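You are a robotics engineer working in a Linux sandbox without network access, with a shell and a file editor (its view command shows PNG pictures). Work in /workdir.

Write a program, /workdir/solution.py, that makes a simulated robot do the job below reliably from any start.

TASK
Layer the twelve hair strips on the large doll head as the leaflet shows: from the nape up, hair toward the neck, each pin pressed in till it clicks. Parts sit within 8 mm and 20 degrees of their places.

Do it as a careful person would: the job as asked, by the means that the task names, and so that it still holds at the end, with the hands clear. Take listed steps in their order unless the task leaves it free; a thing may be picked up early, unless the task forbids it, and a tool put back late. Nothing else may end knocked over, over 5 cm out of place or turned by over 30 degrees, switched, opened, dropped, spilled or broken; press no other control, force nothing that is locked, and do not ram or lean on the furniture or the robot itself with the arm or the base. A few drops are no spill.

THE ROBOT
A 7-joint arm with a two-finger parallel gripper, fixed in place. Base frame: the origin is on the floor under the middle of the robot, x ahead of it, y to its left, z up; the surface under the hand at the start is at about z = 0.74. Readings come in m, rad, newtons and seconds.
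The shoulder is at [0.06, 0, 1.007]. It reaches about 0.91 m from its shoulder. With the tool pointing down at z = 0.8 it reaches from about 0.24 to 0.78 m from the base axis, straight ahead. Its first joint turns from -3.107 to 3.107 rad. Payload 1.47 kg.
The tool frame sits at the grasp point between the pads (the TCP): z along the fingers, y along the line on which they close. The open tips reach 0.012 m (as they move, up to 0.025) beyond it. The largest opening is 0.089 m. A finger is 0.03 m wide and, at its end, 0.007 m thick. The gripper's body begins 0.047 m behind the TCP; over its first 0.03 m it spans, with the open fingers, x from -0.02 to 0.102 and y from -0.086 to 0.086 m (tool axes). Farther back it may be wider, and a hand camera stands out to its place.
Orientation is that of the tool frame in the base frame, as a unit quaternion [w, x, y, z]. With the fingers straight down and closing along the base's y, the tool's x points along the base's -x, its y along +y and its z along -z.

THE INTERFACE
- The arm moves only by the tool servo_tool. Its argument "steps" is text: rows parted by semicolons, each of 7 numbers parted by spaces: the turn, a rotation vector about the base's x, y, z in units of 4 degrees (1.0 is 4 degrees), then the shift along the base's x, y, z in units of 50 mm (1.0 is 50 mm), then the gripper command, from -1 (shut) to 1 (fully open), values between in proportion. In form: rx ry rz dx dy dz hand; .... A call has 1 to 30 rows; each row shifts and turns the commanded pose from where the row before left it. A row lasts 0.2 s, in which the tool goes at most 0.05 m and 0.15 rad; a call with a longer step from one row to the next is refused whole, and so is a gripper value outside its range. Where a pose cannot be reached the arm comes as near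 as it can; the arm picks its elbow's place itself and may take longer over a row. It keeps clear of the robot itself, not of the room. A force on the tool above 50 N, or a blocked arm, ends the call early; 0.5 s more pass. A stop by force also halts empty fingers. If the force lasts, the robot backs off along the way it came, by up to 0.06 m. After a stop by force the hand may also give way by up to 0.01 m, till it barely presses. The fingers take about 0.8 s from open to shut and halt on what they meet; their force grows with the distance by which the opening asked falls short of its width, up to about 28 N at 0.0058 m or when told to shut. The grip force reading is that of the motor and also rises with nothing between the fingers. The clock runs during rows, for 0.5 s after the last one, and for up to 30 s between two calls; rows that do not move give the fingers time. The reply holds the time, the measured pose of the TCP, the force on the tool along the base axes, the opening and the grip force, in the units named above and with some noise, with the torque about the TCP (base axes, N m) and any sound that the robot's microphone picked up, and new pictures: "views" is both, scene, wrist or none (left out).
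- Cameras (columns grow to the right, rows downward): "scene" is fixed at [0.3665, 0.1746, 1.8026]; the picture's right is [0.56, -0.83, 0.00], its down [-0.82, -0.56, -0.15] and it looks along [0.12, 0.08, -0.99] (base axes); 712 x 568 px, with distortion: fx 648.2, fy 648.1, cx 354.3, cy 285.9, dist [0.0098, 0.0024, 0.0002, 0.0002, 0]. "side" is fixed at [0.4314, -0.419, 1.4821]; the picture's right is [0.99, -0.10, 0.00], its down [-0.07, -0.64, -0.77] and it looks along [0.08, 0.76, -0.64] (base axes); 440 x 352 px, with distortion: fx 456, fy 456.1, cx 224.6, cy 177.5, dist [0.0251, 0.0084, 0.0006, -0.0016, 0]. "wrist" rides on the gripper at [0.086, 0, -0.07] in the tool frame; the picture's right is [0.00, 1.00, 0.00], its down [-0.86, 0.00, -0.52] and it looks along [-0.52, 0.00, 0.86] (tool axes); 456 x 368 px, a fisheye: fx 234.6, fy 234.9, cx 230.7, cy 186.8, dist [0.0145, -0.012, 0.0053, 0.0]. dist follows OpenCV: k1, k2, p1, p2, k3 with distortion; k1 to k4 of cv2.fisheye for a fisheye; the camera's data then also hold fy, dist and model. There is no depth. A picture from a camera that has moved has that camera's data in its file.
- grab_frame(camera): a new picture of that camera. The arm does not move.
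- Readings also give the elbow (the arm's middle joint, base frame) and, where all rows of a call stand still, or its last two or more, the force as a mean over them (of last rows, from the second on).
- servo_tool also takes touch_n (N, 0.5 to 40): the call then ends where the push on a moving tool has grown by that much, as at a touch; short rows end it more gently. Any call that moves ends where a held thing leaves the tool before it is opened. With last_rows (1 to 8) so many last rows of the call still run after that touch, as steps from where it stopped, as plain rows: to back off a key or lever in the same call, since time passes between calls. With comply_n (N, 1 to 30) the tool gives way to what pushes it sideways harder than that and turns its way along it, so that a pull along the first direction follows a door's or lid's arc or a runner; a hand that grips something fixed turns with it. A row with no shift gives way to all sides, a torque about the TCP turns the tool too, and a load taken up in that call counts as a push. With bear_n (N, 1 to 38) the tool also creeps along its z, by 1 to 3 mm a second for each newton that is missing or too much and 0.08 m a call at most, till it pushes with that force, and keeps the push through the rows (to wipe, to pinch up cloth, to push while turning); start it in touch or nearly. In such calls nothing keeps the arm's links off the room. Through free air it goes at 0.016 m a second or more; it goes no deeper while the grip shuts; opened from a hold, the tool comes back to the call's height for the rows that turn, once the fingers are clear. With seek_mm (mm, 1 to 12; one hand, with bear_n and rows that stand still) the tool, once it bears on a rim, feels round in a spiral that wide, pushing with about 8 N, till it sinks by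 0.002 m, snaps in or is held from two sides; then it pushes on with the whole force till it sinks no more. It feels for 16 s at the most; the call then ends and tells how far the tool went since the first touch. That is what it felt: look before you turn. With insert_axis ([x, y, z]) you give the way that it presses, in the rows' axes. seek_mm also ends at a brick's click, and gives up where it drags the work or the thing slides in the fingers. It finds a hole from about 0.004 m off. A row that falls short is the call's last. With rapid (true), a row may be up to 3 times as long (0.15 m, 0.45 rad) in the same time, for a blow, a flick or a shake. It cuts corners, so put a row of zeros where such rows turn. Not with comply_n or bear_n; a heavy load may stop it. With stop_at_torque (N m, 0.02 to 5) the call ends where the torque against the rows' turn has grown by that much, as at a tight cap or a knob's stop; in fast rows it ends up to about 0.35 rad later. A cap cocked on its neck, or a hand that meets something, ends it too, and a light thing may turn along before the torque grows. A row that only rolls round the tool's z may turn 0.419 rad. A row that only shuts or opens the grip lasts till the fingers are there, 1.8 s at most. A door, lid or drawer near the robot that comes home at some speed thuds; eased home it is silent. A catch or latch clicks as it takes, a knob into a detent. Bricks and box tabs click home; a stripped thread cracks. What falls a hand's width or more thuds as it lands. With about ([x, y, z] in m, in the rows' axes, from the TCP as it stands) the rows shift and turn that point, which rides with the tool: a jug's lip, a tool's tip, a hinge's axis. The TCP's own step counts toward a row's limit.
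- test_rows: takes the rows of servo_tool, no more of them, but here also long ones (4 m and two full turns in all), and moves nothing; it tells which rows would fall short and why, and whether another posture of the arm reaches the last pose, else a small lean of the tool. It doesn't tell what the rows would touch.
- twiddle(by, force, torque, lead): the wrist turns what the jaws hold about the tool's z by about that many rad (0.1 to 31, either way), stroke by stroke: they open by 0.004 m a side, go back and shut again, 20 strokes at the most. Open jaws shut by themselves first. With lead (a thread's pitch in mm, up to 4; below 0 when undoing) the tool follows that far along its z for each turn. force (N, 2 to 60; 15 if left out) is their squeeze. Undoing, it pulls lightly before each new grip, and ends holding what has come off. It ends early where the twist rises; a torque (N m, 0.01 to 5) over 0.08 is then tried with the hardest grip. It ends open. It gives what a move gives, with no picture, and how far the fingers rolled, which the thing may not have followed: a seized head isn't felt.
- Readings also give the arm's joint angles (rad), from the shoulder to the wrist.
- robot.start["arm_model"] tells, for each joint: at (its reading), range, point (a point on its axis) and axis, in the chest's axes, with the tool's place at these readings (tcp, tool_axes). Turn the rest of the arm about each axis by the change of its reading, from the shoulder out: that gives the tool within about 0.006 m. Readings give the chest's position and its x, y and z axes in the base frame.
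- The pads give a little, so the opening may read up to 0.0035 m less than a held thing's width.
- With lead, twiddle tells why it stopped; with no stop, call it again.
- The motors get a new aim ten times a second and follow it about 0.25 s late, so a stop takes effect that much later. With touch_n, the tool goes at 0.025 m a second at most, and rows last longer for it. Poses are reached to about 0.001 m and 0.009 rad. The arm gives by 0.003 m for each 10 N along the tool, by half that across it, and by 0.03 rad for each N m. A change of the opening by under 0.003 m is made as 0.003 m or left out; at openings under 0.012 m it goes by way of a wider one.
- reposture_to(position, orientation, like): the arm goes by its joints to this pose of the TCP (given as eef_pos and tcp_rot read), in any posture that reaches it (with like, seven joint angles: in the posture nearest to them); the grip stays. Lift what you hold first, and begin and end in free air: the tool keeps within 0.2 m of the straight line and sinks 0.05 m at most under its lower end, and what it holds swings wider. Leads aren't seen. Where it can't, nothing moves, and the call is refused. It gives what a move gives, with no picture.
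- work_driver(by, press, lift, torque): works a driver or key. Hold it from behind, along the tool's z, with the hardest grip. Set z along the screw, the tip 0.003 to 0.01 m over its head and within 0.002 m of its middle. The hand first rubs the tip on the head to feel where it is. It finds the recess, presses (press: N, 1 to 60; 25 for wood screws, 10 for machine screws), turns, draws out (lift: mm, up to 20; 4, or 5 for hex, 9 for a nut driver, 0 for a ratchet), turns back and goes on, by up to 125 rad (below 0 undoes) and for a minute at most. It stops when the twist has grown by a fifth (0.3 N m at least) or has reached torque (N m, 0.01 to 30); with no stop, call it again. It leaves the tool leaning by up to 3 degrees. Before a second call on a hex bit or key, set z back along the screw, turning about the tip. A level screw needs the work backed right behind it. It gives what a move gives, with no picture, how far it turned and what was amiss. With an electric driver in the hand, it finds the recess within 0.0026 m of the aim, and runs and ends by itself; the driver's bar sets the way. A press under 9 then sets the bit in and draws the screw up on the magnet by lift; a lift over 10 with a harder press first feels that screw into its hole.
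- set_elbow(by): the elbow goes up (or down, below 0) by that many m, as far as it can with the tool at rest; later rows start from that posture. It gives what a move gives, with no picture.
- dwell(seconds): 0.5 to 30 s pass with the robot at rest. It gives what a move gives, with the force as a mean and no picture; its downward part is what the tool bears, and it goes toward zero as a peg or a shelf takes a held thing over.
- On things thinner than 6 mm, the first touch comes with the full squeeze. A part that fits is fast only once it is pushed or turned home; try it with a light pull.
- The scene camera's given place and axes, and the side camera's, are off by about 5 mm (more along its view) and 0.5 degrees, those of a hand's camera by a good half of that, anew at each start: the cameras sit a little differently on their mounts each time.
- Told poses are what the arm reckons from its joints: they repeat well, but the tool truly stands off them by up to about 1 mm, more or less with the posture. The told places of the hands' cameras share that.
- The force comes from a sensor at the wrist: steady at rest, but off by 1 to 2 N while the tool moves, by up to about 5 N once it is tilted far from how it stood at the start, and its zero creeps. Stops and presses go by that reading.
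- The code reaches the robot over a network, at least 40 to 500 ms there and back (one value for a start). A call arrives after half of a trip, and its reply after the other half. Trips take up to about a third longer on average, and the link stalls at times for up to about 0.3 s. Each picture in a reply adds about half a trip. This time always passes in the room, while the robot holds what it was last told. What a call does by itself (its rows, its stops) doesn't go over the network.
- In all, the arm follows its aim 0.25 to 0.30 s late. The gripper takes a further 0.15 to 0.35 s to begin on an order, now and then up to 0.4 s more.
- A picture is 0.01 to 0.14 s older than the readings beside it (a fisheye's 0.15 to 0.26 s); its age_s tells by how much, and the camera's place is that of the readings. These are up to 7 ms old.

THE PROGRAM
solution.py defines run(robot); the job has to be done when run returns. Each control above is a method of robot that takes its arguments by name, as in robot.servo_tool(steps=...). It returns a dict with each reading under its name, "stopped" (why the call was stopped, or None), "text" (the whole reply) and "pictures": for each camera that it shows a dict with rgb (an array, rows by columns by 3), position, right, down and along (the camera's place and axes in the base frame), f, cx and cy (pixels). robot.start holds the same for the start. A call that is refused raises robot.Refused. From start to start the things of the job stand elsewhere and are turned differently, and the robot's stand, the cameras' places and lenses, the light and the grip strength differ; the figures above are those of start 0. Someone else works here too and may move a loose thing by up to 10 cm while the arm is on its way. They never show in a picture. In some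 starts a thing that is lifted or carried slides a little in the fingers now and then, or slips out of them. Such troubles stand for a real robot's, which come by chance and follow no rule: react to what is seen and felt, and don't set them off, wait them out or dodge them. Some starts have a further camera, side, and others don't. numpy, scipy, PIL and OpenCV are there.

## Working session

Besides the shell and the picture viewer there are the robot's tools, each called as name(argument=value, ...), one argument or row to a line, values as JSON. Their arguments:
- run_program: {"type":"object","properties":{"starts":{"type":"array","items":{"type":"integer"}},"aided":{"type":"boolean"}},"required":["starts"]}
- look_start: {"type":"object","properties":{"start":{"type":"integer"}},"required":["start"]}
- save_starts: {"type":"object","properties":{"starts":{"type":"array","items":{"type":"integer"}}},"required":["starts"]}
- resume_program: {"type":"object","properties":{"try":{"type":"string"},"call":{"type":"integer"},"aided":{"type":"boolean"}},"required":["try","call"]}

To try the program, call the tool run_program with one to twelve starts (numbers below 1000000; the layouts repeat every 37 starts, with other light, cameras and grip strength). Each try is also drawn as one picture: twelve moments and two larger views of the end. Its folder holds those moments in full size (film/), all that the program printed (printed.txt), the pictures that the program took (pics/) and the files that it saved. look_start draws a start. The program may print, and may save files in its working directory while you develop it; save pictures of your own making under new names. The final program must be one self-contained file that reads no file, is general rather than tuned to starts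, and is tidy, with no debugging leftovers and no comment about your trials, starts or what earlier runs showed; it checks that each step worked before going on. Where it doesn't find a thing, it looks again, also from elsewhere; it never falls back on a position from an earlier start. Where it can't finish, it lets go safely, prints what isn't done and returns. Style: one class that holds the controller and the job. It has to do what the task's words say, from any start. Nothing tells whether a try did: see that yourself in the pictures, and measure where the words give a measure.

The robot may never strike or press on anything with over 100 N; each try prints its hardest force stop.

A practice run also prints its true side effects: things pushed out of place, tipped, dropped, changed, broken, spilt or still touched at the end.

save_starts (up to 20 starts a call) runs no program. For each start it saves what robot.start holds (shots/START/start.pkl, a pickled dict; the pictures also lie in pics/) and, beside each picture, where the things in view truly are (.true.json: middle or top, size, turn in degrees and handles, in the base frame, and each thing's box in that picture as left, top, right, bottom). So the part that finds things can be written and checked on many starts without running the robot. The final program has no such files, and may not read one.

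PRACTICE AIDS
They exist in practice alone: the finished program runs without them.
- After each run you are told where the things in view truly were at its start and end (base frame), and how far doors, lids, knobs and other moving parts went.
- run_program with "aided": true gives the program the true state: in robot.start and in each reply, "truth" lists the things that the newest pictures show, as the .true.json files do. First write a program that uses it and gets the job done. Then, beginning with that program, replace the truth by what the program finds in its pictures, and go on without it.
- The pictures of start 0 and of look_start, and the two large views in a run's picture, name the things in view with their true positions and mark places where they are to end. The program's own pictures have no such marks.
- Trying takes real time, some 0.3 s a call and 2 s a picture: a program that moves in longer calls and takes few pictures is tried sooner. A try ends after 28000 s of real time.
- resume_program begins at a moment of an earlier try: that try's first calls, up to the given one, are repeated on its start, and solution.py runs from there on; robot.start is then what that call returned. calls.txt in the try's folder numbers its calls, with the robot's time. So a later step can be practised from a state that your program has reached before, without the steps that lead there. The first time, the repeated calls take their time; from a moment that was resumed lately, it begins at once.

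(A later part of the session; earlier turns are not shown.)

```bash
cd /workdir; cat src/h_job.py; cat src/c_arm.py
```

```text
    # ---------------------------------------------------------------- the job

    def search(self, views=None):
        """Looks over the station afresh for the strips that are still loose."""
        found = self.find_strips(views or self.survey(SURVEY, 30))
        self.loose = [self.record(frame) for k, (frame, misfit) in enumerate(found)
                      if misfit < (12 if k < len(SEATS) - len(self.seated) else 1.5) * GOOD_FIT]
        self.report("search", len(self.loose), len(self.seated), [int(m) for _, m in found])

    def review(self):
        """Looks at the head from above and from both sides and strikes off the seats that show no strip."""
        seats = self.station @ SEATS
        spots = apply(seats, np.array(list(product((-4, 0, 4), (0, 4, 8), [SEAT_HEIGHT / MM + 7]))) * MM)
        seen, bare = np.zeros((2, len(SEATS)))
        for view in self.survey(HEAD_VIEWS):
            pixels = project(view, spots)
            facing = (unit(view.frame[:3, 3] - seats[:, :3, 3]) * seats[:, :3, 2]).sum(1) > 0.7
            shown = (sample(view.hidden, pixels) == 0) & facing[:, None]
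            seen += shown.sum(1)
            bare += (shown & (sample(view.red, pixels) < RED)).sum(1)
        self.report("review", seen.astype(int).tolist(), bare.astype(int).tolist())
        self.seated = [hole for hole in self.seated if bare[hole] <= 0.5 * seen[hole]]

    def mend(self):
        """After a pop, sees which strips are still on the head and presses home again those that lie uppermost."""
        for _ in range(3):
            if self.popped:
                self.popped = False
                self.review()
                for hole in sorted(self.seated):
                    if hole + 3 not in self.seated:
                        self.press_again(hole)

    def choose(self, hole, strips):
        """What to do next with one of these strips: take it for the hole, carry it to a free place, or push it."""
        seating = self.seating_costs(hole)
        plans = [self.best_pick(strip, PINNING, seating, seating.min() + 3) for strip in strips if strip.failures < 2]
        if any(plans):
            return min(filter(None, plans), key=lambda plan: plan.cost + 2 * plan.strip.failures - plan.strip.measured)
        for strip in sorted(strips, key=lambda s: self.crampedness(s.frame, self.other_strips(s))
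                            + 2 * (s.failures + s.pushes) + 3 * (s.frame[2, 2] < -0.5)):
            least = CARRYING.cost[(strip.frame @ CARRYING.tool)[:, 2, 2] < -0.8].min()
            plan = self.best_pick(strip, CARRYING, CARRYING.cost, least + 5 + strip.pushes) if strip.failures < 3 else None
            push = None if plan else self.best_push(strip)
            if not plan and (push is None or push.cost > -1):
                plan = self.best_pick(strip, CARRYING, CARRYING.cost, 99)
            plan = plan or push
            if plan:
                return plan
        return None

    def step(self, hole):
        """Brings one strip nearer to being pinned; False if the map of the strips can't be trusted any more."""
        if not self.loose:
            return False
        plan = self.choose(hole, self.loose)
        strip = plan.strip if plan else min(self.loose, key=lambda strip: strip.failures)
        if not strip.measured:
            if not self.inspect(strip, plan.start if plan else self.tool):
                strip.failures += 1
                return False
            plan = self.choose(hole, [strip])
        if plan is None:
            strip.failures, strip.measured = strip.failures + 1, False
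            return True
        self.report_plan(hole, plan)
        if plan.grasp is None:
            strip.pushes += 1
            if self.push(plan):
                strip.failures = 0
            else:
                self.mishaps.append(plan.start)
            return True
        if not self.pick(plan):
            strip.failures += 1
            self.mishaps.append(plan.start)
        elif plan.grasp.name == "pinning" and abs(self.width - plan.grasp.width) < 2.5 * MM and self.pin(hole):
            return True
        if self.holding() and not self.put_down(hole) and self.holding():
            self.let_go()
            return False
        lost, self.held = self.held is not None, None
        return not lost

    def work(self):
        """Does the job; gives what kept it from being done, or None."""
        if not self.locate_station():
            return "the doll head was not found"
        for stray in (0, 20, 30):
            self.tag = "survey"
            views = self.survey(SURVEY, stray)
            self.tag = ""
            if self.calibrate(views):
                break
        else:
            return "the holes in the doll head could not be measured"
        self.report("station", self.station[:3, 3].round(4).tolist(), np.degrees(np.arctan2(self.station[1, 0], self.station[0, 0])).round(2).item().__str__())
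        self.search(views)
        most = 0
        while self.futile < PATIENCE and (self.loose or self.futile < 6):
            self.mend()
            if len(self.seated) == len(SEATS):
                self.review()
            if len(self.seated) == len(SEATS):
                return None
            if not self.step(min(set(range(len(SEATS))) - set(self.seated))):
                self.search()
            self.futile = 0 if len(self.seated) > most else self.futile + 1
            most = max(most, len(self.seated))
        return "the other strips could not be " + ("taken and pinned" if self.loose else "found")

    def finish(self):
        """Lets go of anything still held and lifts the hand clear of the work."""
        if self.holding() and not self.put_down(0) and self.holding():
            self.let_go()
        if self.station is not None:
            self.survey(SURVEY[4:5])

    def run(self):
        try:
            trouble = self.work()
        except self.robot.Refused as refusal:
            trouble = f"the robot refused a move ({refusal})"
        self.finish()
        if trouble:
            print(f"Not done: {len(self.seated)} of {len(SEATS)} strips are pinned; {trouble}.")
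        else:
            print("All twelve strips are pinned.")


class DollHairJob:
    """Drives the arm and does the job."""

    def __init__(self, robot):
        self.robot = robot
        start = robot.start
        model, chest = start["arm_model"], pose(np.transpose(start["chest axes"]), start["chest position"])
        u, _, vt = np.linalg.svd(np.transpose(model["tool_axes"]))
        self.model_joints, self.limits = np.array(model["at"]), np.array(model["range"])
        self.model_points = apply(chest, np.array(model["point"]))
        self.model_axes = unit(np.array(model["axis"]) @ chest[:3, :3].T)
        self.model_tool = chest @ pose(u @ vt, model["tcp"])
        self.clicked = self.popped = False
        self.note(start)
        self.aim = self.tool
        self.opening = self.width
        self.camera_fix = np.eye(4)
        self.station = self.places = None
        self.loose, self.mishaps = [], []
        self.seated, self.futile = [], 0
        self.held = None
        self.chance = np.random.default_rng(0)

    # ---------------------------------------------------------------- kinematics

    def forward(self, joints):
        """Tool poses, and a point and the axis of each joint, for rows of joint angles."""
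        frame, points, axes = np.tile(np.eye(4), (len(joints), 1, 1)), [], []
        for k, (point, axis) in enumerate(zip(self.model_points, self.model_axes)):
            points.append(frame[:, :3, :3] @ point + frame[:, :3, 3])
            axes.append(frame[:, :3, :3] @ axis)
            angle = (joints[:, k] - self.model_joints[k])[:, None, None]
            cross = np.cross(np.eye(3), axis)
            spin = np.eye(3) + np.sin(angle) * cross + (1 - np.cos(angle)) * (cross @ cross)
            frame = frame @ pose(spin, point - spin @ point)
        return frame @ self.model_tool, np.stack(points, 1), np.stack(axes, 1)

    def solve(self, tools, seed=None):
        """Joint angles for tool poses, the elbow upright unless seeded, and which of them are usable."""
        if seed is None:
            away = tools[:, :3, 3] - 0.2 * tools[:, :3, 2] - self.model_points[0]
            bearing = np.arctan2(away[:, 1], away[:, 0])
            yaw = np.arctan2(tools[:, 1, 0] + tools[:, 0, 1], tools[:, 0, 0] - tools[:, 1, 1])
            joints = np.tile([0, 0.3, 0, 1.7, 0, 1.1, 0], (len(tools), 1))
            joints[:, 0], joints[:, 6] = bearing, (bearing - yaw + np.pi) % (2 * np.pi) - np.pi
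        else:
            joints = np.broadcast_to(seed, (len(tools), 7)).copy()
        low, high = self.limits[:, 0] + 0.04, self.limits[:, 1] - 0.04
        for step in range(26):
            at, points, axes = self.forward(joints)
            error = np.c_[tools[:, :3, 3] - at[:, :3, 3],
                          0.3 * Rotation.from_matrix(tools[:, :3, :3] @ np.swapaxes(at[:, :3, :3], 1, 2)).as_rotvec()]
            columns = np.concatenate([np.cross(axes, at[:, None, :3, 3] - points), 0.3 * axes], 2)
            wish = np.zeros_like(joints)
            if seed is None and step < 20:
                wish[:, 2], wish[:, 4] = -0.4 * joints[:, 2], -0.1 * joints[:, 4]
                wish[:, 6] = np.clip(joints[:, 6], -2.8, 2.8) - joints[:, 6]
            rest = error - (wish[:, None] @ columns)[:, 0]
            gram = np.swapaxes(columns, 1, 2) @ columns + 2e-4 * np.eye(6)
            change = wish + (columns @ np.linalg.solve(gram, rest[..., None]))[..., 0]
            change *= np.minimum(1, 0.35 / (np.abs(change).max(1, keepdims=True) + 1e-9))
            joints = np.clip(joints + change, low, high)
        usable = np.linalg.norm(error, axis=1) < 0.5 * MM
        if seed is None:
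            usable &= (joints[:, 3] > 0.42) & (np.abs(joints[:, 2]) < 1.7) & (self.self_clearance(joints) > 0)
        return joints, usable

    def self_clearance(self, joints):
        """Room between the hand and the robot's own column, upper arm and forearm."""
        tools, points, _ = self.forward(joints)
        probes = apply(tools, np.array([[0.09, 0, -0.077], [0, 0, -0.03], [0, 0, -0.11], [0, 0, -0.2]]))
        radii = np.array([0.03, 0.06, 0.055, 0.05])
        shoulder, elbow, wrist = points[:, 0], points[:, 3], points[:, 5]
        room = []
        for a, b, radius, count in ((shoulder - [0, 0, 0.4], shoulder, 0.09, 4), (shoulder, elbow, 0.08, 4),
                                    (elbow, wrist, 0.06, 2)):
            along, offset = (b - a)[:, None], probes[:, :count] - a[:, None]
            t = np.clip((offset * along).sum(-1) / (along ** 2).sum(-1), 0, 1)[..., None]
            room.append((np.linalg.norm(offset - t * along, axis=-1) - radius - radii[:count]).min(1))
        return np.min(room, 0)

    # ---------------------------------------------------------------- clearance

    def fixture_distance(self, points, table=True):
        """Distance from points to the table, the head on its stand and the racks."""
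        p = (points - self.station[:3, 3]) @ self.station[:3, :3]
        p[..., 1] = np.abs(p[..., 1])
        distance = p[..., 2] + (0 if table else 1)
        for box in FIXTURE_BOXES:
            np.minimum(distance, box_distance(p, box), out=distance)
        for ball in FIXTURE_BALLS:
            np.minimum(distance, np.sqrt(((p - ball[:3]) ** 2).sum(-1)) - ball[3], out=distance)
        return distance

    def room_distance(self, points, table=True):
        """Distance from points to the fixture, the leaflets, the wall and the neighbours' things."""
        p = (points - self.station[:3, 3]) @ self.station[:3, :3]
        leaflet = (LEAFLET_FOOT - p[..., 0]) * np.cos(LEAFLET_LEAN) + p[..., 2] * np.sin(LEAFLET_LEAN)
        distance = np.minimum(np.maximum(leaflet, p[..., 2] - LEAFLET_HEIGHT), WALL_X - p[..., 0])
        for box in NEIGHBOUR_BOXES:
            np.minimum(distance, box_distance(p, box), out=distance)
        return np.minimum(distance, self.fixture_distance(points, table))

    @staticmethod
    def strips_distance(points, strips):
        """Distance from points to the nearest of these strip poses; it is exact up to 45 mm."""
        distance = np.full(points.shape[:-1], 1.0)
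        for strip in strips:
            near = ((points - apply(strip, STRIP_MIDDLE)) ** 2).sum(-1) < 0.075 ** 2
            local = apply(inverse(strip), points[near])
            distance[near] = np.min([distance[near]] + [box_distance(local, box) for box in STRIP_BOXES], 0)
        return distance

    def hand_clearance(self, tools, opening, strips=()):
        """For each tool pose the room round the fingers and the room round the rest of the hand."""
        points = apply(tools, hand_points(opening))
        room = np.minimum(self.room_distance(points), self.strips_distance(points, strips)) - HAND[:, 3]
        return room[:, HAND[:, 3] == 0].min(1), room[:, HAND[:, 3] > 0].min(1)

    def arm_clearance(self, joints):
        """For each posture the room round the wrist and the forearm."""
        _, points, axes = self.forward(joints)
        wrist = pose(np.stack([np.cross(axes[:, 5], axes[:, 4]), axes[:, 5], axes[:, 4]], -1), points[:, 5])
        balls = apply(wrist, FOREARM[:, :3])
        head = np.linalg.norm(balls - apply(self.station, HEAD_CENTRE[None]), axis=-1) - HEAD_RADIUS - self.hair_margin()
        return (np.minimum(self.room_distance(balls), head) - FOREARM[:, 3]).min(1)

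    def travel_clearance(self, tools, opening=None):
        """The least room round the hand and what it holds, for each tool pose."""
        if self.station is None:
            return tools[:, 2, 3] - TABLE_Z - 0.25
        room = np.minimum(*self.hand_clearance(tools, opening or max(self.opening, self.width), self.other_strips()))
        if self.held is not None:
            points = apply(tools @ self.held, STRIP_BODY)
            room = np.minimum(room, self.room_distance(points).min(1))
            room = np.minimum(room, self.strips_distance(points, self.other_strips()).min(1))
        return room

    def other_strips(self, but=None):
        return [s.frame for s in self.loose if s is not but] + [self.station @ SEATS[k] for k in self.seated]

    # ---------------------------------------------------------------- motion

    def note(self, reply):
        w, x, y, z = reply["tcp_rot"]
        self.tool = pose(Rotation.from_quat([x, y, z, w]).as_matrix(), reply["eef_pos"])
        self.joints = np.array(reply["joint angles"])
        self.width, self.stopped = reply["grip_width"], reply.get("stopped")
        self.force = np.array(reply.get("mean force") or reply["wrist_force"])
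        heard = "".join(line for line in reply["text"].splitlines() if line.startswith("heard"))
        self.clicked, self.popped = self.clicked or "snap" in heard, self.popped or "pop" in heard

    def send(self, poses, **options):
        """Sends poses, the first being the present aim, as rows."""
        grip = np.clip(2 * self.opening / FULL_OPENING - 1, -1, 1)
        spins = Rotation.from_matrix(poses[1:, :3, :3] @ np.swapaxes(poses[:-1, :3, :3], 1, 2)).as_rotvec(degrees=True)
        rows = np.c_[spins / 4, np.diff(poses[:, :3, 3], axis=0) / 0.05, np.full(len(spins), grip)]
        self.note(self.robot.servo_tool(steps="; ".join(" ".join(f"{v:.5f}" for v in row) for row in rows), **options))
        self.aim = poses[-1]
        if self.stopped:
            passed = np.concatenate([straight_line(a, b, 21) for a, b in zip(poses[:-1], poses[1:])])
            miss = np.linalg.norm(passed[:, :3, 3] - self.tool[:3, 3], axis=1) + MM * angle_between(passed, self.tool)
            self.aim = passed[miss.argmin()]

    def move(self, *targets, step=0.03, rest=0, **options):
        """Goes straight through the targets; True if nothing stopped it."""
        poses = [self.aim]
        for target in targets:
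            rows = max(np.linalg.norm(target[:3, 3] - poses[-1][:3, 3]) / step, angle_between(target, poses[-1]) / 7)
            poses += list(straight_line(poses[-1], target, max(1, int(np.ceil(rows - 1e-6))) + 1)[1:])
        poses = np.array(poses + [poses[-1]] * rest)
        for first in range(0, len(poses) - 1, 30):
            self.send(poses[first:first + 31], **options)
            if self.stopped:
                return False
        return True

    def set_opening(self, opening):
        self.opening = opening
        self.move(self.aim)

    def settle(self):
        """In free air, makes up for what the commanded pose has drifted from the aim in stops."""
        target = self.aim
        for _ in range(2):
            if np.linalg.norm(self.tool[:3, 3] - target[:3, 3]) > 0.6 * MM or angle_between(self.tool, target) > 0.6:
                self.aim = self.tool
                self.move(target, rest=1)

    def arrived(self, target):
        return np.linalg.norm(self.tool[:3, 3] - target[:3, 3]) < 3 * MM and angle_between(self.tool, target) < 1.5

    def way_out(self, tool, joints, opening=None):
        """A pose in free air, and its posture, that a straight move joins to this one; None if there is none."""
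        room = self.travel_clearance(tool[None], opening)[0]
        if room >= FREE_AIR or self.station is None:
            return tool, joints
        inward = (self.model_points[0] - tool[:3, 3]) * [1, 1, 0]
        off_head = (tool[:3, 3] - self.station[:3, 3]) * [1, 1, 0]
        ways = unit(np.array([[0, 0, 1], -tool[:3, 2], unit(inward) + [0, 0, 1], unit(inward) + [0, 0, 0.4],
                              unit(off_head) + [0, 0, 1], unit(off_head) + [0, 0, 0.3]]))
        lengths = np.arange(1, 16) * 0.01
        tools = (pose(None, ways[:, None] * lengths[:, None]) @ tool).reshape(-1, 4, 4)
        rooms = self.travel_clearance(tools, opening).reshape(len(ways), -1)
        postures, usable = self.solve(tools, joints)
        open_way = np.cumprod(usable.reshape(rooms.shape) & (rooms > min(room, 0.01) - 0.5 * MM), axis=1) > 0
        merit = np.where(open_way, np.minimum(rooms, FREE_AIR) - 0.02 * lengths, -1).ravel()
        best = merit.argmax()
        return (tools[best], postures[best]) if merit[best] > 0.6 * FREE_AIR else None

    def posture_clearance(self, joints):
        room = np.minimum(self.travel_clearance(self.forward(joints)[0]), self.self_clearance(joints) + FREE_AIR)
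        return room if self.station is None else np.minimum(room, self.arm_clearance(joints) + 0.5 * FREE_AIR)

    def swing_is_clear(self, a, b):
        room = self.posture_clearance(np.linspace(a, b, 3 + int(np.abs(b - a).max() / 0.05)))
        return room.min() >= min(0.6 * FREE_AIR, room[0] - MM, room[-1] - MM)

    def route(self, a, b):
        """Postures through which the arm swings clear from a to b; None if none is found."""
        if self.swing_is_clear(a, b):
            return [b]
        stops = (np.array([a, (a + b) / 2, b])[:, None] + RAISES).reshape(-1, 7)
        stops = np.clip(stops, self.limits[:, 0] + 0.1, self.limits[:, 1] - 0.1)
        stops = np.vstack([a, b, stops[self.posture_clearance(stops) > FREE_AIR]])
        between = range(2, len(stops))
        paths = [[0, k, 1] for k in between] + [[0, *pair, 1] for pair in permutations(between, 2)]
        is_clear = cache(lambda i, j: self.swing_is_clear(stops[i], stops[j]))
        for path in sorted(paths, key=lambda path: len(path) + np.abs(np.diff(stops[path], axis=0)).sum()):
            if all(map(is_clear, path[:-1], path[1:])):
                return stops[path[1:]]
        return None

    def swing(self, joints, target=None):
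        """Goes by the joints to a posture, whose tool pose is the target."""
        target = self.forward(joints[None])[0][0] if target is None else target
        x, y, z, w = Rotation.from_matrix(target[:3, :3]).as_quat().tolist()
        try:
            self.note(self.robot.reposture_to(position=target[:3, 3].tolist(), orientation=[w, x, y, z],
                                              like=joints.tolist()))
            self.aim = self.tool if self.stopped else target
        except self.robot.Refused:
            path = np.linspace(self.joints, joints, 2 + int(np.abs(joints - self.joints).max() / 0.3))
            self.move(*self.forward(path)[0][1:-1], target)
        if not self.stopped and np.linalg.norm((self.tool - target)[:3, 3]) < 0.03 and angle_between(self.tool, target) < 8:
            self.settle()
        if self.stopped or not self.arrived(target):
            self.aim = self.tool
            return False
        return True

    def go(self, target):
        """Brings the tool to the target by way of free air; True if it got there."""
        (posture,), (usable,) = self.solve(target[None])
        if not usable:
            return False
        if np.linalg.norm(self.tool[:3, 3] - self.aim[:3, 3]) > MM or angle_between(self.tool, self.aim) > 0.8:
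            self.aim = self.tool
        if self.station is not None and np.abs(posture - self.joints).max() < 0.6:
            line = straight_line(self.aim, target, 20)
            room, arm = self.travel_clearance(line), self.arm_clearance(self.solve(line, self.joints)[0])
            if room.min() >= min(0.012, room[0], room[-1]) - 0.5 * MM and arm.min() >= min(0.03, arm[0] - MM) and (
                    arm[-1] > min(0.05, self.arm_clearance(posture[None])[0] - 2 * MM)):
                return self.move(target, rest=1) and self.arrived(target)
        leave = self.way_out(self.aim, self.joints)
        if leave and leave[0] is not self.aim:
            self.move(leave[0])
        enter, posture = self.way_out(target, posture) or (target, posture)
        for _ in range(4):
            stops = self.route(self.joints, posture)
            if stops is None or not self.swing(stops[0], enter if len(stops) == 1 else None):
                break
            if len(stops) == 1:
                return enter is target or (self.move(target, rest=1) and self.arrived(target))
        return False
```

```bash
cd /workdir; cat src/a_head.py; cat src/b_strip.py
```

```text
"""Pins twelve hair strips into a doll head, row by row from the nape up.

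Frames (4 x 4 matrices, metres):
  station  on the table under the middle of the head, x from the neck to the crown, z up
  strip    where the pin leaves the bound end, y along the hair, z against the pin
  tool     as the robot gives it, with the hand camera on its +x side
"""
import time
from functools import cache
from itertools import islice, permutations, product
from types import SimpleNamespace

import cv2
import numpy as np
from scipy.optimize import least_squares
from scipy.spatial import cKDTree
from scipy.spatial.transform import Rotation

MM = 0.001
TABLE_Z = 0.74
FULL_OPENING = 0.0888
CAMERA_AT = np.array([0.086, 0.0, -0.07])
CAMERA_LEAN = 31.1

HEAD_RADIUS = 65 * MM
HEAD_CENTRE = np.array([0, 0, 86]) * MM
CROWN_AXIS = np.array([np.cos(np.radians(18)), 0, np.sin(np.radians(18))])
ROW_ANGLES = (100, 82, 64, 46)
HOLE_PITCH = 30.75 * MM
# Degrees by which each row's outer strips are turned outward: at the nape the tips of their hair all but touch.
ROW_SPLAYS = (5, 0, 0, 0)
RACK_HOLES = np.array([[-75 + 56 * k, y, 14] for y in (-125, 125) for k in range(6)]) * MM

# The fixture as boxes (x, y and z ranges in mm), each mirrored in y.
FIXTURE_BOXES = np.array([
    [[-103, 233], [109, 177], [-20, 14]],        # rack
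    [[-95, 225], [142.5, 147.5], [-20, 21]],     # its rib
    [[-114, 45], [-44, 44], [-20, 10]],          # foot of the stand
    [[-111, -90], [-20, 20], [-20, 73]],         # its post
]) * MM
FIXTURE_BALLS = np.array([
    [0, 0, 86, 65],                              # head
    [-6, 55, 83, 19],                            # ear
    [-60, 0, 66, 26],                            # neck
    [-75, 0, 62, 27],
    [0, 0, 0, 44],                               # cradle
]) * MM
# What belongs to the neighbouring jobs stays outside these bounds.
NEIGHBOUR_BOXES = np.array([
    [[-110, 230], [247, 295], [-20, 17]],
    [[-40, 15], [-360, -310], [-20, 40]],
    [[-40, 140], [-620, -400], [-20, 115]],
]) * MM
LEAFLET_FOOT, LEAFLET_LEAN, LEAFLET_HEIGHT, WALL_X = 237 * MM, np.radians(28), 0.275, 0.43
TABLE_FRONT, TABLE_SEAM, SEAM_WIDTH = -157 * MM, -224.5 * MM, 7.5 * MM


def pose(rotation=None, position=(0, 0, 0)):
    """Homogeneous matrices from (stacks of) rotations and positions."""
    rotation = np.eye(3) if rotation is None else np.asarray(rotation, float)
    position = np.asarray(position, float)
    out = np.zeros(np.broadcast_shapes(rotation.shape[:-2], position.shape[:-1]) + (4, 4))
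    out[..., :3, :3], out[..., :3, 3], out[..., 3, 3] = rotation, position, 1
    return out


def shift(x=0.0, y=0.0, z=0.0):
    return pose(None, np.stack(np.broadcast_arrays(x, y, z), -1))


def turn(axis, degrees):
    vector = np.radians(np.asarray(degrees, float))[..., None] * np.eye(3)["xyz".index(axis)]
    return pose(Rotation.from_rotvec(vector).as_matrix())


def twist(x):
    """A shift x[:3] and a rotation vector x[3:6] as one pose."""
    return pose(Rotation.from_rotvec(x[3:6]).as_matrix(), x[:3])


def inverse(frame):
    back = np.swapaxes(frame[..., :3, :3], -1, -2)
    return pose(back, -(back @ frame[..., :3, 3:])[..., 0])


def apply(frame, points):
    return points @ np.swapaxes(frame[..., :3, :3], -1, -2) + frame[..., None, :3, 3]


def unit(v):
    return v / (np.linalg.norm(v, axis=-1, keepdims=True) + 1e-12)


def angle_between(a, b):
    """Degrees between the orientations of two (stacks of) poses."""
    trace = (a[..., :3, :3] * b[..., :3, :3]).sum((-1, -2))
    return np.degrees(np.arccos(np.clip((trace - 1) / 2, -1, 1)))


def straight_line(a, b, count):
    """Poses from a to b, both included."""
    t = np.linspace(0, 1, count)[:, None]
    vector = Rotation.from_matrix(b[:3, :3] @ a[:3, :3].T).as_rotvec()
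    return pose(Rotation.from_rotvec(t * vector).as_matrix() @ a[:3, :3], a[:3, 3] + t * (b[:3, 3] - a[:3, 3]))


def hand_down(yaw, pitch=0.0, roll=0.0):
    """Fingers down, the camera on the side given by yaw; a positive pitch raises the camera."""
    return turn("z", yaw) @ turn("x", 180) @ turn("y", pitch) @ turn("x", roll)


def box_distance(points, box):
    out = np.abs(points - box.mean(1)) - (box[:, 1] - box[:, 0]) / 2
    return np.sqrt((np.maximum(out, 0) ** 2).sum(-1)) + np.minimum(out.max(-1), 0)


def seats():
    """Where the strips belong in the station frame, nape row first."""
    back = np.array([-CROWN_AXIS[2], 0, CROWN_AXIS[0]])
    out = []
    for (polar, splay), side in product(zip(np.radians(ROW_ANGLES), ROW_SPLAYS), (-1, 0, 1)):
        around = side * HOLE_PITCH / (HEAD_RADIUS * np.sin(polar))
        normal = np.cos(polar) * CROWN_AXIS + np.sin(polar) * (np.cos(around) * back + [0, np.sin(around), 0])
        hair = unit(normal * (normal @ CROWN_AXIS) - CROWN_AXIS)
        seat = pose(np.c_[np.cross(hair, normal), hair, normal], HEAD_CENTRE + HEAD_RADIUS * normal)
        out.append(seat @ turn("z", -side * splay))
    return np.array(out)


def fingertip(opening):
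    """How far the fingertips reach beyond the tool's origin."""
    return np.sqrt((55 * MM) ** 2 - (opening / 2 - 9 * MM) ** 2) - 30 * MM


def hand_model():
    """Balls that cover the hand: x, y, z and radius in the tool frame, and the share of a finger's travel each makes."""
    fingers = [[x, 0.01 + outer * (7 + 0.42 * back), -back, 0, 1] for outer in (0, 1)
               for back, xs in ((0, (-15, -9, -3, 3, 9, 15)), (6, (-15, 15)), (14, (-15, 0, 15)), (25, (-15, 15)),
                                (38, (-15, 0, 15))) for x in xs]
    links = [[x, y, z, radius, share] for x in (-6, 6) for y, z, radius, share in ((29, -61, 17, 1), (35, -76, 16, 0.5))]
    links += [[0, 14, -47, 17, 1]]
    body = [[0, 10, -66, 22, 0], [0, 30, -66, 22, 0], [0, 23, -96, 31, 0], [0, 10, -125, 39, 0]]
    body += [[x, y, -90, 20, 0] for x in (-20, 20) for y in (12, 34)]
    body += [[x, y, -50, 4, 0] for x in (-17, 17) for y in (10, 28, 43)]
    body += [[-46, 12, z, 11, 0] for z in (-89, -108, -127)]
    camera = [[90, 0, -77, 24, 0], [70, 0, -105, 12, 0], [50, 0, -122, 12, 0]]
    wrist = [[-36, 0, -108, 20, 0], [-36, 0, -132, 20, 0], [0, 0, -96, 31, 0], [0, 0, -160, 40, 0],
             [0, 0, -190, 44, 0], [0, 0, -225, 50, 0], [0, 0, -255, 50, 0]]
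    half = np.array(fingers + links + body)
    return np.vstack([half, half * [1, -1, 1, 1, 1], camera, wrist]) * [MM, MM, MM, MM, 1]


def hand_points(opening):
    """The centres of the hand's balls at this opening, or at each of several."""
    opening = np.asarray(opening, float)[..., None]
    x, y, z, _, share = HAND.T
    return np.stack(np.broadcast_arrays(x, y + np.sign(y) * share * opening / 2, z + share * fingertip(opening)), -1)


def make_view(picture, correction=None):
    """A picture with its camera; the correction is applied in the camera's own axes."""
    u, _, vt = np.linalg.svd(np.c_[picture["right"], picture["down"], picture["along"]])
    told = pose(u @ vt, picture["position"])
    return SimpleNamespace(
        rgb=np.asarray(picture["rgb"]), told=told, frame=told if correction is None else told @ correction,
        focal=np.array([picture["f"], picture.get("fy", picture["f"])]),
        centre=np.array([picture["cx"], picture["cy"]]),
        dist=np.asarray(picture.get("dist", np.zeros(5)), float), fisheye=picture.get("model") == "fisheye")


def radial(view, t):
    """The lens's stretch at the angle (fisheye) or slope t."""
    k = view.dist[:4] if view.fisheye else view.dist[[0, 1, 4]]
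    return np.polyval(np.r_[k[::-1], 1], t * t)


def project(view, points):
    local = (points - view.frame[:3, 3]) @ view.frame[:3, :3]
    r = np.hypot(local[..., 0], local[..., 1]) + 1e-12
    t = np.arctan2(r, local[..., 2]) if view.fisheye else r / np.maximum(local[..., 2], 1e-3)
    return local[..., :2] * (t * radial(view, t) / r)[..., None] * view.focal + view.centre


def rays(view, pixels):
    m = (np.asarray(pixels, float) - view.centre) / view.focal
    r = t = np.hypot(m[..., 0], m[..., 1]) + 1e-12
    for _ in range(4):
        t = r / radial(view, t)
    t = t if view.fisheye else np.arctan(t)
    return np.concatenate([m * (np.sin(t) / r)[..., None], np.cos(t)[..., None]], -1) @ view.frame[:3, :3].T


def on_level(view, pixels, z):
    """Where the rays through these pixels meet the height z."""
    d = rays(view, pixels)
    return view.frame[:3, 3] + d * ((z - view.frame[2, 3]) / np.minimum(d[..., 2], -1e-3))[..., None]


def sample(image, pixels):
    """Bilinear samples of a one-channel image."""
    x = np.clip(pixels[..., 0], 0, image.shape[1] - 1.001)
    y = np.clip(pixels[..., 1], 0, image.shape[0] - 1.001)
    i, j = y.astype(int), x.astype(int)
    x, y = x - j, y - i
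    return ((image[i, j] * (1 - x) + image[i, j + 1] * x) * (1 - y)
            + (image[i + 1, j] * (1 - x) + image[i + 1, j + 1] * x) * y)


def dark_dots(view, size):
    """Sub-pixel centres of dark dots about `size` pixels across, and the map of their contrast."""
    grey = view.rgb.astype(np.float32).mean(2)
    reach = 2 * int(round(1.3 * size)) + 1
    ground = cv2.morphologyEx(cv2.GaussianBlur(grey, (0, 0), 0.8), cv2.MORPH_CLOSE,
                              cv2.getStructuringElement(cv2.MORPH_ELLIPSE, (reach, reach)))
    fine = cv2.GaussianBlur(grey, (0, 0), max(0.9, size / 4.5))
    contrast = (ground - fine) / (ground + 30)
    peaks = (fine == cv2.erode(fine, np.ones((5, 5)))) & (contrast > 0.18)
    y, x = np.nonzero(peaks[1:-1, 1:-1])
    y, x = y + 1, x + 1
    dx = (fine[y, x - 1] - fine[y, x + 1]) / (2 * (fine[y, x - 1] + fine[y, x + 1]) - 4 * fine[y, x] + 1e-6)
    dy = (fine[y - 1, x] - fine[y + 1, x]) / (2 * (fine[y - 1, x] + fine[y + 1, x]) - 4 * fine[y, x] + 1e-6)
    return np.c_[x + dx, y + dy], contrast


SEATS, HAND = seats(), hand_model()
TIP_CORNERS = np.flatnonzero((np.abs(HAND[:, 0]) == 15 * MM) & (HAND[:, 2] == 0))
CAMERA = pose(None, CAMERA_AT) @ turn("y", -CAMERA_LEAN) @ turn("z", 90)
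# Balls that cover the forearm: from the wrist's middle, y along the sixth joint's axis and z along the fifth's.
FOREARM = np.array([[0, -48, 0, 54], [0, 14, 0, 54], [0, -55, -50, 45], [0, -45, -95, 45], [0, -15, -135, 52],
                    [0, 0, -180, 54], [0, 0, -225, 58], [0, 0, -270, 70], [0, 0, -330, 90]]) * MM
FREE_AIR = 0.04
# Changes of the shoulder and the elbow that raise the hand.
RAISES = np.array([[0, -shoulder, 0, elbow, 0, 0, 0] for shoulder, elbow in
                   ((0.1, 0), (0.2, -0.2), (0.25, 0.12), (0.45, 0), (0.5, 0.35), (0.8, 0.4))])
# Pictures of the station: the point looked at (mm), the distance, and the hand's yaw and pitch.
SURVEY = (((0, 0, 80), 0.22, 0, 52), ((-40, 170, 10), 0.22, 70, 10), ((150, 150, 10), 0.24, 30, 20),
          ((30, 0, 50), 0.26, 85, 10), ((20, 0, 80), 0.2, 0, 5), ((30, 0, 50), 0.26, -85, 10),
          ((150, -160, 10), 0.24, -30, 20), ((-40, -180, 10), 0.22, -70, 10), ((-115, -70, 10), 0.22, -45, 15),
          ((-115, 70, 10), 0.22, 45, 15))
HEAD_VIEWS = (((0, 0, 140), 0.16, 60, 15), ((0, 0, 140), 0.16, 0, 20), ((0, 0, 140), 0.16, -60, 15))
STRIP_MIDDLE = np.array([[0, 19.5, 0]]) * MM
STRIP_CENTRE = np.array([[0, 14, 5]]) * MM
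PIN_TIP = np.array([0, 0, -10.3]) * MM
SEAT_HEIGHT = 2.2 * MM
LYING = shift(z=9.8 * MM) @ turn("x", -18)
ON_ITS_BACK = shift(z=9 * MM) @ turn("y", 180) @ turn("x", -7.5)
# The hair as it feels, in mm: y, height of its middle, half width, half thickness.
SHELL = np.array([[5, 6.6, 9.4, 1.4], [10, 7.8, 11, 1.3], [16, 9.3, 12.6, 1.3], [21, 9.2, 13.1, 1.3], [27, 7.8, 13.3, 1.2],
                  [33, 6.1, 13.6, 1.1], [38, 5, 13.9, 0.9], [42.3, 4.2, 14, 0.7]])
BOUND_END = np.array([PIN_TIP / MM, [0, 0, -5], *product((-9, 0, 9), (-3.5, 3.5), (0, 8))]) * MM
STRIP_BODY = np.vstack([BOUND_END, np.array([[width * i, y, z + half * j] for y, z, width, half in SHELL
                                             for i, j in product((-1, 0, 1), (-1, 1))]) * MM])
STRIP_RIM = STRIP_BODY[[0, 2, 4, 10, 12, 20, 24, 32, 36, 44, 48, 56, 58, 60]]
STRIP_BOXES = np.array([[[-2, 2], [-2, 2], [-10, 0]], [[-9, 9], [-3.5, 5], [0, 8]], [[-11, 11], [5, 12], [5, 9.5]],
                        [[-13, 13], [12, 28], [6.5, 10.7]], [[-14, 14], [28, 42.5], [3.4, 8.8]]]) * MM
GRASP = [("name", "U7"), ("tool", float, (4, 4)), ("width", float), ("cost", float), ("skew", float)]
HOVER, RELEASE, POISED = 28 * MM, 12 * MM, 12 * MM
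# Ways to lay a strip down: whether on its back, and the least and the greatest pitch of the hand.
PUTS = ((False, -0.75, 1.38), (False, -0.68, 1.29), (False, -0.6, 1.2), (False, -0.54, 1.08), (False, -0.48, 0.9),
        (False, -0.3, 0.4), (True, -0.3, 0.4))
RED, GOOD_FIT = 0.19, 50
NEARBY = 0.06
PATIENCE = 20
PATCH, PATCH_PIXEL = 180, 0.5 * MM
# The hair as it looks, in mm: y, height of its middle, half width, half thickness.
HAIR = np.array([[5, 5.3, 11.3, 2.7], [10, 7.1, 14.3, 2.1], [16, 8.3, 16.7, 2.1], [24, 7.8, 17.6, 2.5],
                 [32, 4.9, 19, 2.6], [41.5, 1, 19, 3.2]])


def middle(strip):
    return apply(strip, STRIP_MIDDLE)[..., 0, :]


def strip_balls(rows, columns):
    """Balls (x, y, z, radius, weight) that make up the red part of a strip: its bound end and its hair."""
    across = np.linspace(-1, 1, columns)
    ring = [(t, i, j) for t in across for i in (-1, 1) for j in (-1, 1)]
    ring += [(t, i, j) for t in (-1, 1) for i, j in ((0, 1), (0, -1), (1, 0), (-1, 0))]
    balls = [[7.05 * t, 1.9 * i, 4.4 + 2.4 * j, 2, 2] for t, i, j in ring]
    for y in np.linspace(HAIR[0, 0], HAIR[-1, 0], rows):
        z, width, radius = (np.interp(y, HAIR[:, 0], column) for column in HAIR.T[1:])
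        balls += [[(width - radius) * t, y, z - 0.65 * t * t, radius, 1 if y < 35 else 0.4] for t in across]
    return np.array(balls) * [MM, MM, MM, MM, 1]


def redness(view):
    """A map that is high on the red strips and low on grey, wood and purple, in light and in shade."""
    red, green, blue = np.moveaxis(view.rgb.astype(np.float32), 2, 0)
    purple = np.maximum(blue - green - 0.15 * red, 0)
    return (red - 1.5 * green + 0.5 * blue - 2 * purple) / (red + green + 12)


def patch_cells(spots):
    """Row and column in a patch of places given in metres from its middle."""
    cells = np.clip(np.round(spots / PATCH_PIXEL + (PATCH - 1) / 2), 0, PATCH - 1).astype(int)
    return cells[..., 1], cells[..., 0]


def outline_misses(patch, points, balls, stride):
    """How far balls stick out of the red, and how far its edge lies off the balls.

    Gives the misses, their weights, the ball of each and the direction in which moving it adds to the miss."""
    local = (points - patch.eye) @ patch.axes.T
    scale = patch.reach / local[..., 2]
    spots, radii = local[..., :2] * scale[..., None], balls[:, 3] * scale
    outward = patch.slope[patch_cells(spots)]
    excess = sample(patch.distance, spots / PATCH_PIXEL + (PATCH - 1) / 2) + radii
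    seen = patch.cover[patch_cells(spots + outward * radii[..., None])] > local[..., 2] - balls[:, 3]
    edge = patch.edge[::stride]
    offsets = (spots[:, None, :, 0] - edge[:, None, 0]), (spots[:, None, :, 1] - edge[:, None, 1])
    gaps = np.sqrt(offsets[0] ** 2 + offsets[1] ** 2) - radii[:, None]
    nearest, each = gaps.argmin(2), np.arange(len(points))[:, None]
    ball = np.hstack([np.broadcast_to(np.arange(len(balls)), excess.shape), nearest])
    flat = np.hstack([outward, unit(spots[each, nearest] - edge)])
    depth = -((flat * spots[each, ball]).sum(-1) + radii[each, ball]) / patch.reach
    weights = np.hstack([seen * 150 / len(balls), np.full(nearest.shape, float(stride))]) * balls[ball, 4]
    return np.hstack([excess, gaps.min(2)]), weights, ball, np.dstack([flat, depth]) @ patch.axes


def pad_cover(points, offsets, depths, margin):
    """How many of the points (tool axes) a pad covers, for each sideways offset and each depth of its tip."""
    across = np.clip((15 * MM - np.abs(points[:, None, :, 0] - offsets[:, None])) / margin, 0, 1)
    along = np.clip((depths - points[:, :, 2:]) / margin, 0, 1)
    return across @ along


def grasp_kinds():
    """Ways to take a strip: name, hand, the places (mm) for one pad and the other, the share of them
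    that a pad has to cover, what to keep off, how far askew the hand may be, and reluctance."""
    edge = np.array([[np.interp(y, SHELL[:, 0], SHELL[:, 2]), y, np.interp(y, SHELL[:, 0], SHELL[:, 1]) - 0.7]
                     for y in range(12, 42, 3)])
    side = np.array(list(product([9], (-3, -1, 1), (2, 3.5, 5.5, 7))))
    front, tips = (np.array(list(product(range(-8, 9, 2), [y], zs))) for y, zs in ((-3.5, (1, 7)), (42.5, (3.7, 4.7))))
    face = np.array(list(product((-9, -3, 3, 9), (11, 18, 26, 35), [0])))
    none, mirror = np.zeros((0, 3)), [-1, 1, 1]
    hair, bound_end = STRIP_BODY[len(BOUND_END):] / MM - [0, 1.2, 0], BOUND_END / MM
    return (("end", hand_down(-90), side, side * mirror, 0.35, hair, 28, 0),
            ("hair", hand_down(-90), edge, edge * mirror, 0.35, none, 7, 0.5),
            ("length", hand_down(0), front, tips, 0.2, none, 14, 0.5),
            ("faces", turn("x", -6) @ hand_down(0, 0, 90), face + [0, 0, 5], face + [0, 0, 10], 0.35, bound_end, 28, 1.2))


def grasp_table():
    """Grasps of a strip as a record array; `tool` is the tool's pose in the strip frame."""
    offsets, depths = np.arange(-30, 31) * MM, np.arange(-15, 22, 0.5) * MM
    skews = np.array([(0, 0)] + [(a * i, a * j) for a in (-28, -14, 14, 28) for i, j in ((1, 0), (0, 1))]
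                     + [(-7, 0), (7, 0)])
    angles, skews = map(np.array, zip(*product(np.arange(-180, 180, 7.5), skews)))
    rows, halves = [], turn("z", [0, 180])
    for name, hand, one, other, least, avoid, most_skew, reluctance in grasp_kinds():
        frames = (pose(None, np.mean([one, other], (0, 1)) * MM) @ hand @ turn("y", angles)
                  @ turn("x", skews[:, 0]) @ turn("z", skews[:, 1]))
        one, other, avoid, body = (apply(inverse(frames), p) for p in (one * MM, other * MM, avoid * MM, STRIP_BODY))
        cover = np.minimum(*(pad_cover(p, offsets, depths - 1.5 * MM, 2 * MM) for p in (one, other))) / one.shape[1]
        usable = (cover >= least) & (pad_cover(avoid, offsets, depths, 0.1 * MM) == 0)
        for k in np.flatnonzero(usable.any((1, 2)) & (np.abs(skews).sum(1) <= most_skew)):
            merits = (np.where(usable[k], cover[k] - shallow * depths - aside * offsets[:, None] - offsets[:, None] ** 2, -99)
                      for shallow, aside in ((20, 0), (130, 0), (900, 0), (60, 150), (60, -150), (300, 120), (300, -120)))
            for i, j in sorted({np.unravel_index(merit.argmax(), merit.shape) for merit in merits}):
                under = (np.abs(body[k, :, 0] - offsets[i]) < 17 * MM) & (body[k, :, 2] < depths[j] + 2 * MM)
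                spread = np.r_[body[k, under, 1], one[k, :, 1].mean(), other[k, :, 1].mean()]
                width, skew = np.ptp(spread), np.abs(skews[k]).sum()
                tool = frames[k] @ shift(offsets[i], spread.min() + width / 2, depths[j] - fingertip(width))
                cost = reluctance + 3 * (1 - cover[k, i, j]) + skew / 10
                rows += [(name, tool @ half, width, cost, skew) for half in halves]
    grasps = np.rec.array(rows + pin_grasps(), dtype=GRASP)
    grasps.cost += np.min([laying(grasps.tool, grasps.width, *put).poor for put in PUTS], 0)
    return grasps


def pin_grasps():
    """Grasps by the pin, with a corner of the pads at its root, for a strip that lies on its back."""
    rows = []
    for yaw, lean in product(range(0, 360, 15), (*range(-51, -20, 3), -15, 0, 15, 30, 45, 55, 62, 68)):
        side, inset = 1 if lean < 0 else -1, np.interp(abs(lean), (0, 15, 35), (15, 5, 1.5)) * MM
        tool = (shift(z=-1.5 * MM) @ turn("y", 180) @ turn("z", yaw) @ shift(x=side * inset) @ hand_down(0, lean)
                @ shift(-side * 15 * MM, 0, -fingertip(4 * MM)))
        rows.append(("pin", tool, 4 * MM, 0.0, 0))
    return rows


def laying(tools, widths, on_back, lowest_pitch, highest_pitch):
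    """How to lay a strip down from each of these grasps: level, or as nearly so as the hand can lean.

    Gives the tool poses over a level frame on the table, the openings that let go and how poor each way is.
    A strip that is let go on its edge or on the tips of its hair topples, with luck onto its pin."""
    lying = (ON_ITS_BACK if on_back else turn("x", -9)) @ tools
    up = lying[:, 2, :3]
    pitch = np.clip(np.arctan2(up[:, 0], -up[:, 2]), lowest_pitch, highest_pitch)
    roll = np.clip(np.arcsin(np.clip(-up[:, 1], -1, 1)), -0.45, 0.45)
    best = np.c_[np.sin(pitch) * np.cos(roll), -np.sin(roll), -np.cos(pitch) * np.cos(roll)]
    short = np.arccos(np.clip((up * best).sum(1), -1, 1))
    lying = lying @ pose(Rotation.from_rotvec(unit(np.cross(best, up)) * short[:, None]).as_matrix())
    strips = lying @ inverse(tools)
    sideways, hair_up = unit(strips[:, 2, :2]).T
    hair_down, hair_up = np.minimum(hair_up, 0) ** 2, np.maximum(hair_up, 0) ** 2
    openings = np.maximum(widths + RELEASE, 40 * MM * (short > 0.6) * (not on_back))
    lowest = apply(strips, STRIP_BODY)[..., 2].min(1)
    hand = apply(lying, hand_points(openings))[..., 2] - HAND[:, 3] - np.where(HAND[:, 3] > 0, 7 * MM, 3.5 * MM)
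    fall = np.maximum(lowest - hand.min(1), 0.7 * MM)
    safe_tilt = 70 * hair_down + 40 * hair_up + (80 - 0.9 * fall / MM) * sideways ** 2
    risk = np.clip((np.degrees(np.arccos(strips[:, 2, 2])) - safe_tilt) / 15, 0, 1)
    poor = fall / (10 * MM) + (short > 0.2) * (2 + (3 + sideways ** 2) * short + 4 * hair_up) + (10.5 if on_back else 9 * risk)
    tips = apply(strips, np.array([[0, 42, 4]]) * MM)[:, 0]
    return SimpleNamespace(tools=shift(-tips[:, 0], 41 * MM - tips[:, 1], fall - lowest) @ lying, openings=openings,
                           poor=poor, on_back=on_back)


def turning_grasp():
    """The best grasp of a strip that lies on its back on a clear table."""
    points = apply(ON_ITS_BACK @ CARRYING.tool, hand_points(CARRYING.width + 10 * MM))
    clear = (points[..., 2] - HAND[:, 3] > np.where(HAND[:, 3] > 0, 8 * MM, 3 * MM)).all(1)
    return CARRYING[[np.where(clear, CARRYING.cost, np.inf).argmin()]]


def pinning_grasps():
    """Grasps across the bound end, the camera in front of it, with which the pin can be pressed home."""
    rows = []
    for lean, corner in product(range(-14, 50, 7), (1.3, 2.8)):
        height = np.interp(lean, (-14, 14), (4.5, 7.3))
        depth = (height - corner + lean / 40) * MM / np.cos(np.radians(lean))
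        tool = shift(0, 3.2 * MM, height * MM) @ hand_down(-90, lean) @ shift(15 * MM, 0, depth - fingertip(18 * MM))
        rows.append(("pinning", tool, 18 * MM, (lean / 20) ** 2 + (corner - 1.3) / 2, 0))
    return np.rec.array(rows, dtype=GRASP)


def finger_travel(tools, ways, points, margin=0.0):
    """How far the shut fingers of each tool pose go along its way till they meet each point; infinite if they miss it."""
    faces = unit(np.array([[1, 0, 0], [-1, 0, 0], [0, 1, 0.42], [0, -1, 0.42], [0, 0, 1], [0, 0, -1]]))
    corners = np.array([[15, 7.5, -1.2], [-15, -7.5, -1.2], [0, 0, -45]]) * MM + [0, 0, fingertip(0)]
    outside = apply(inverse(tools), points) @ faces.T - (corners @ faces.T).max(0) - margin
    speeds = ways[:, None] @ tools[:, :3, :3] @ faces.T + 1e-9
    enter = np.where(speeds > 0, outside / speeds, -np.inf).max(-1)
    leave = np.where(speeds < 0, outside / speeds, np.inf).min(-1)
    return np.where(enter < leave, enter, np.inf)


def give_way(frames, contacts, steps):
    """Where lying strips slide and turn to as a point of each is made to take a level step."""
    arms = (contacts - apply(frames, STRIP_CENTRE)[:, 0]) * [1, 1, 0]
    angles = np.cross(arms, steps)[:, 2] / ((17 * MM) ** 2 + (arms ** 2).sum(1))
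    return pose(None, contacts + steps) @ turn("z", np.degrees(angles)) @ pose(None, -contacts) @ frames


FINGERTIPS = np.array(list(product((-15, -5, 5, 15), (-7.5, 7.5), [fingertip(0) / MM]))) * MM
PUSH_LEANS = np.array([lean for lean in product((-28, -14, 0, 14, 28, 42), range(-42, 43, 14)) if np.hypot(*lean) < 45])
COARSE_BALLS, FINE_BALLS = strip_balls(7, 5), strip_balls(17, 9)
PINNING, CARRYING = pinning_grasps(), grasp_table()
TURNING = turning_grasp()
```

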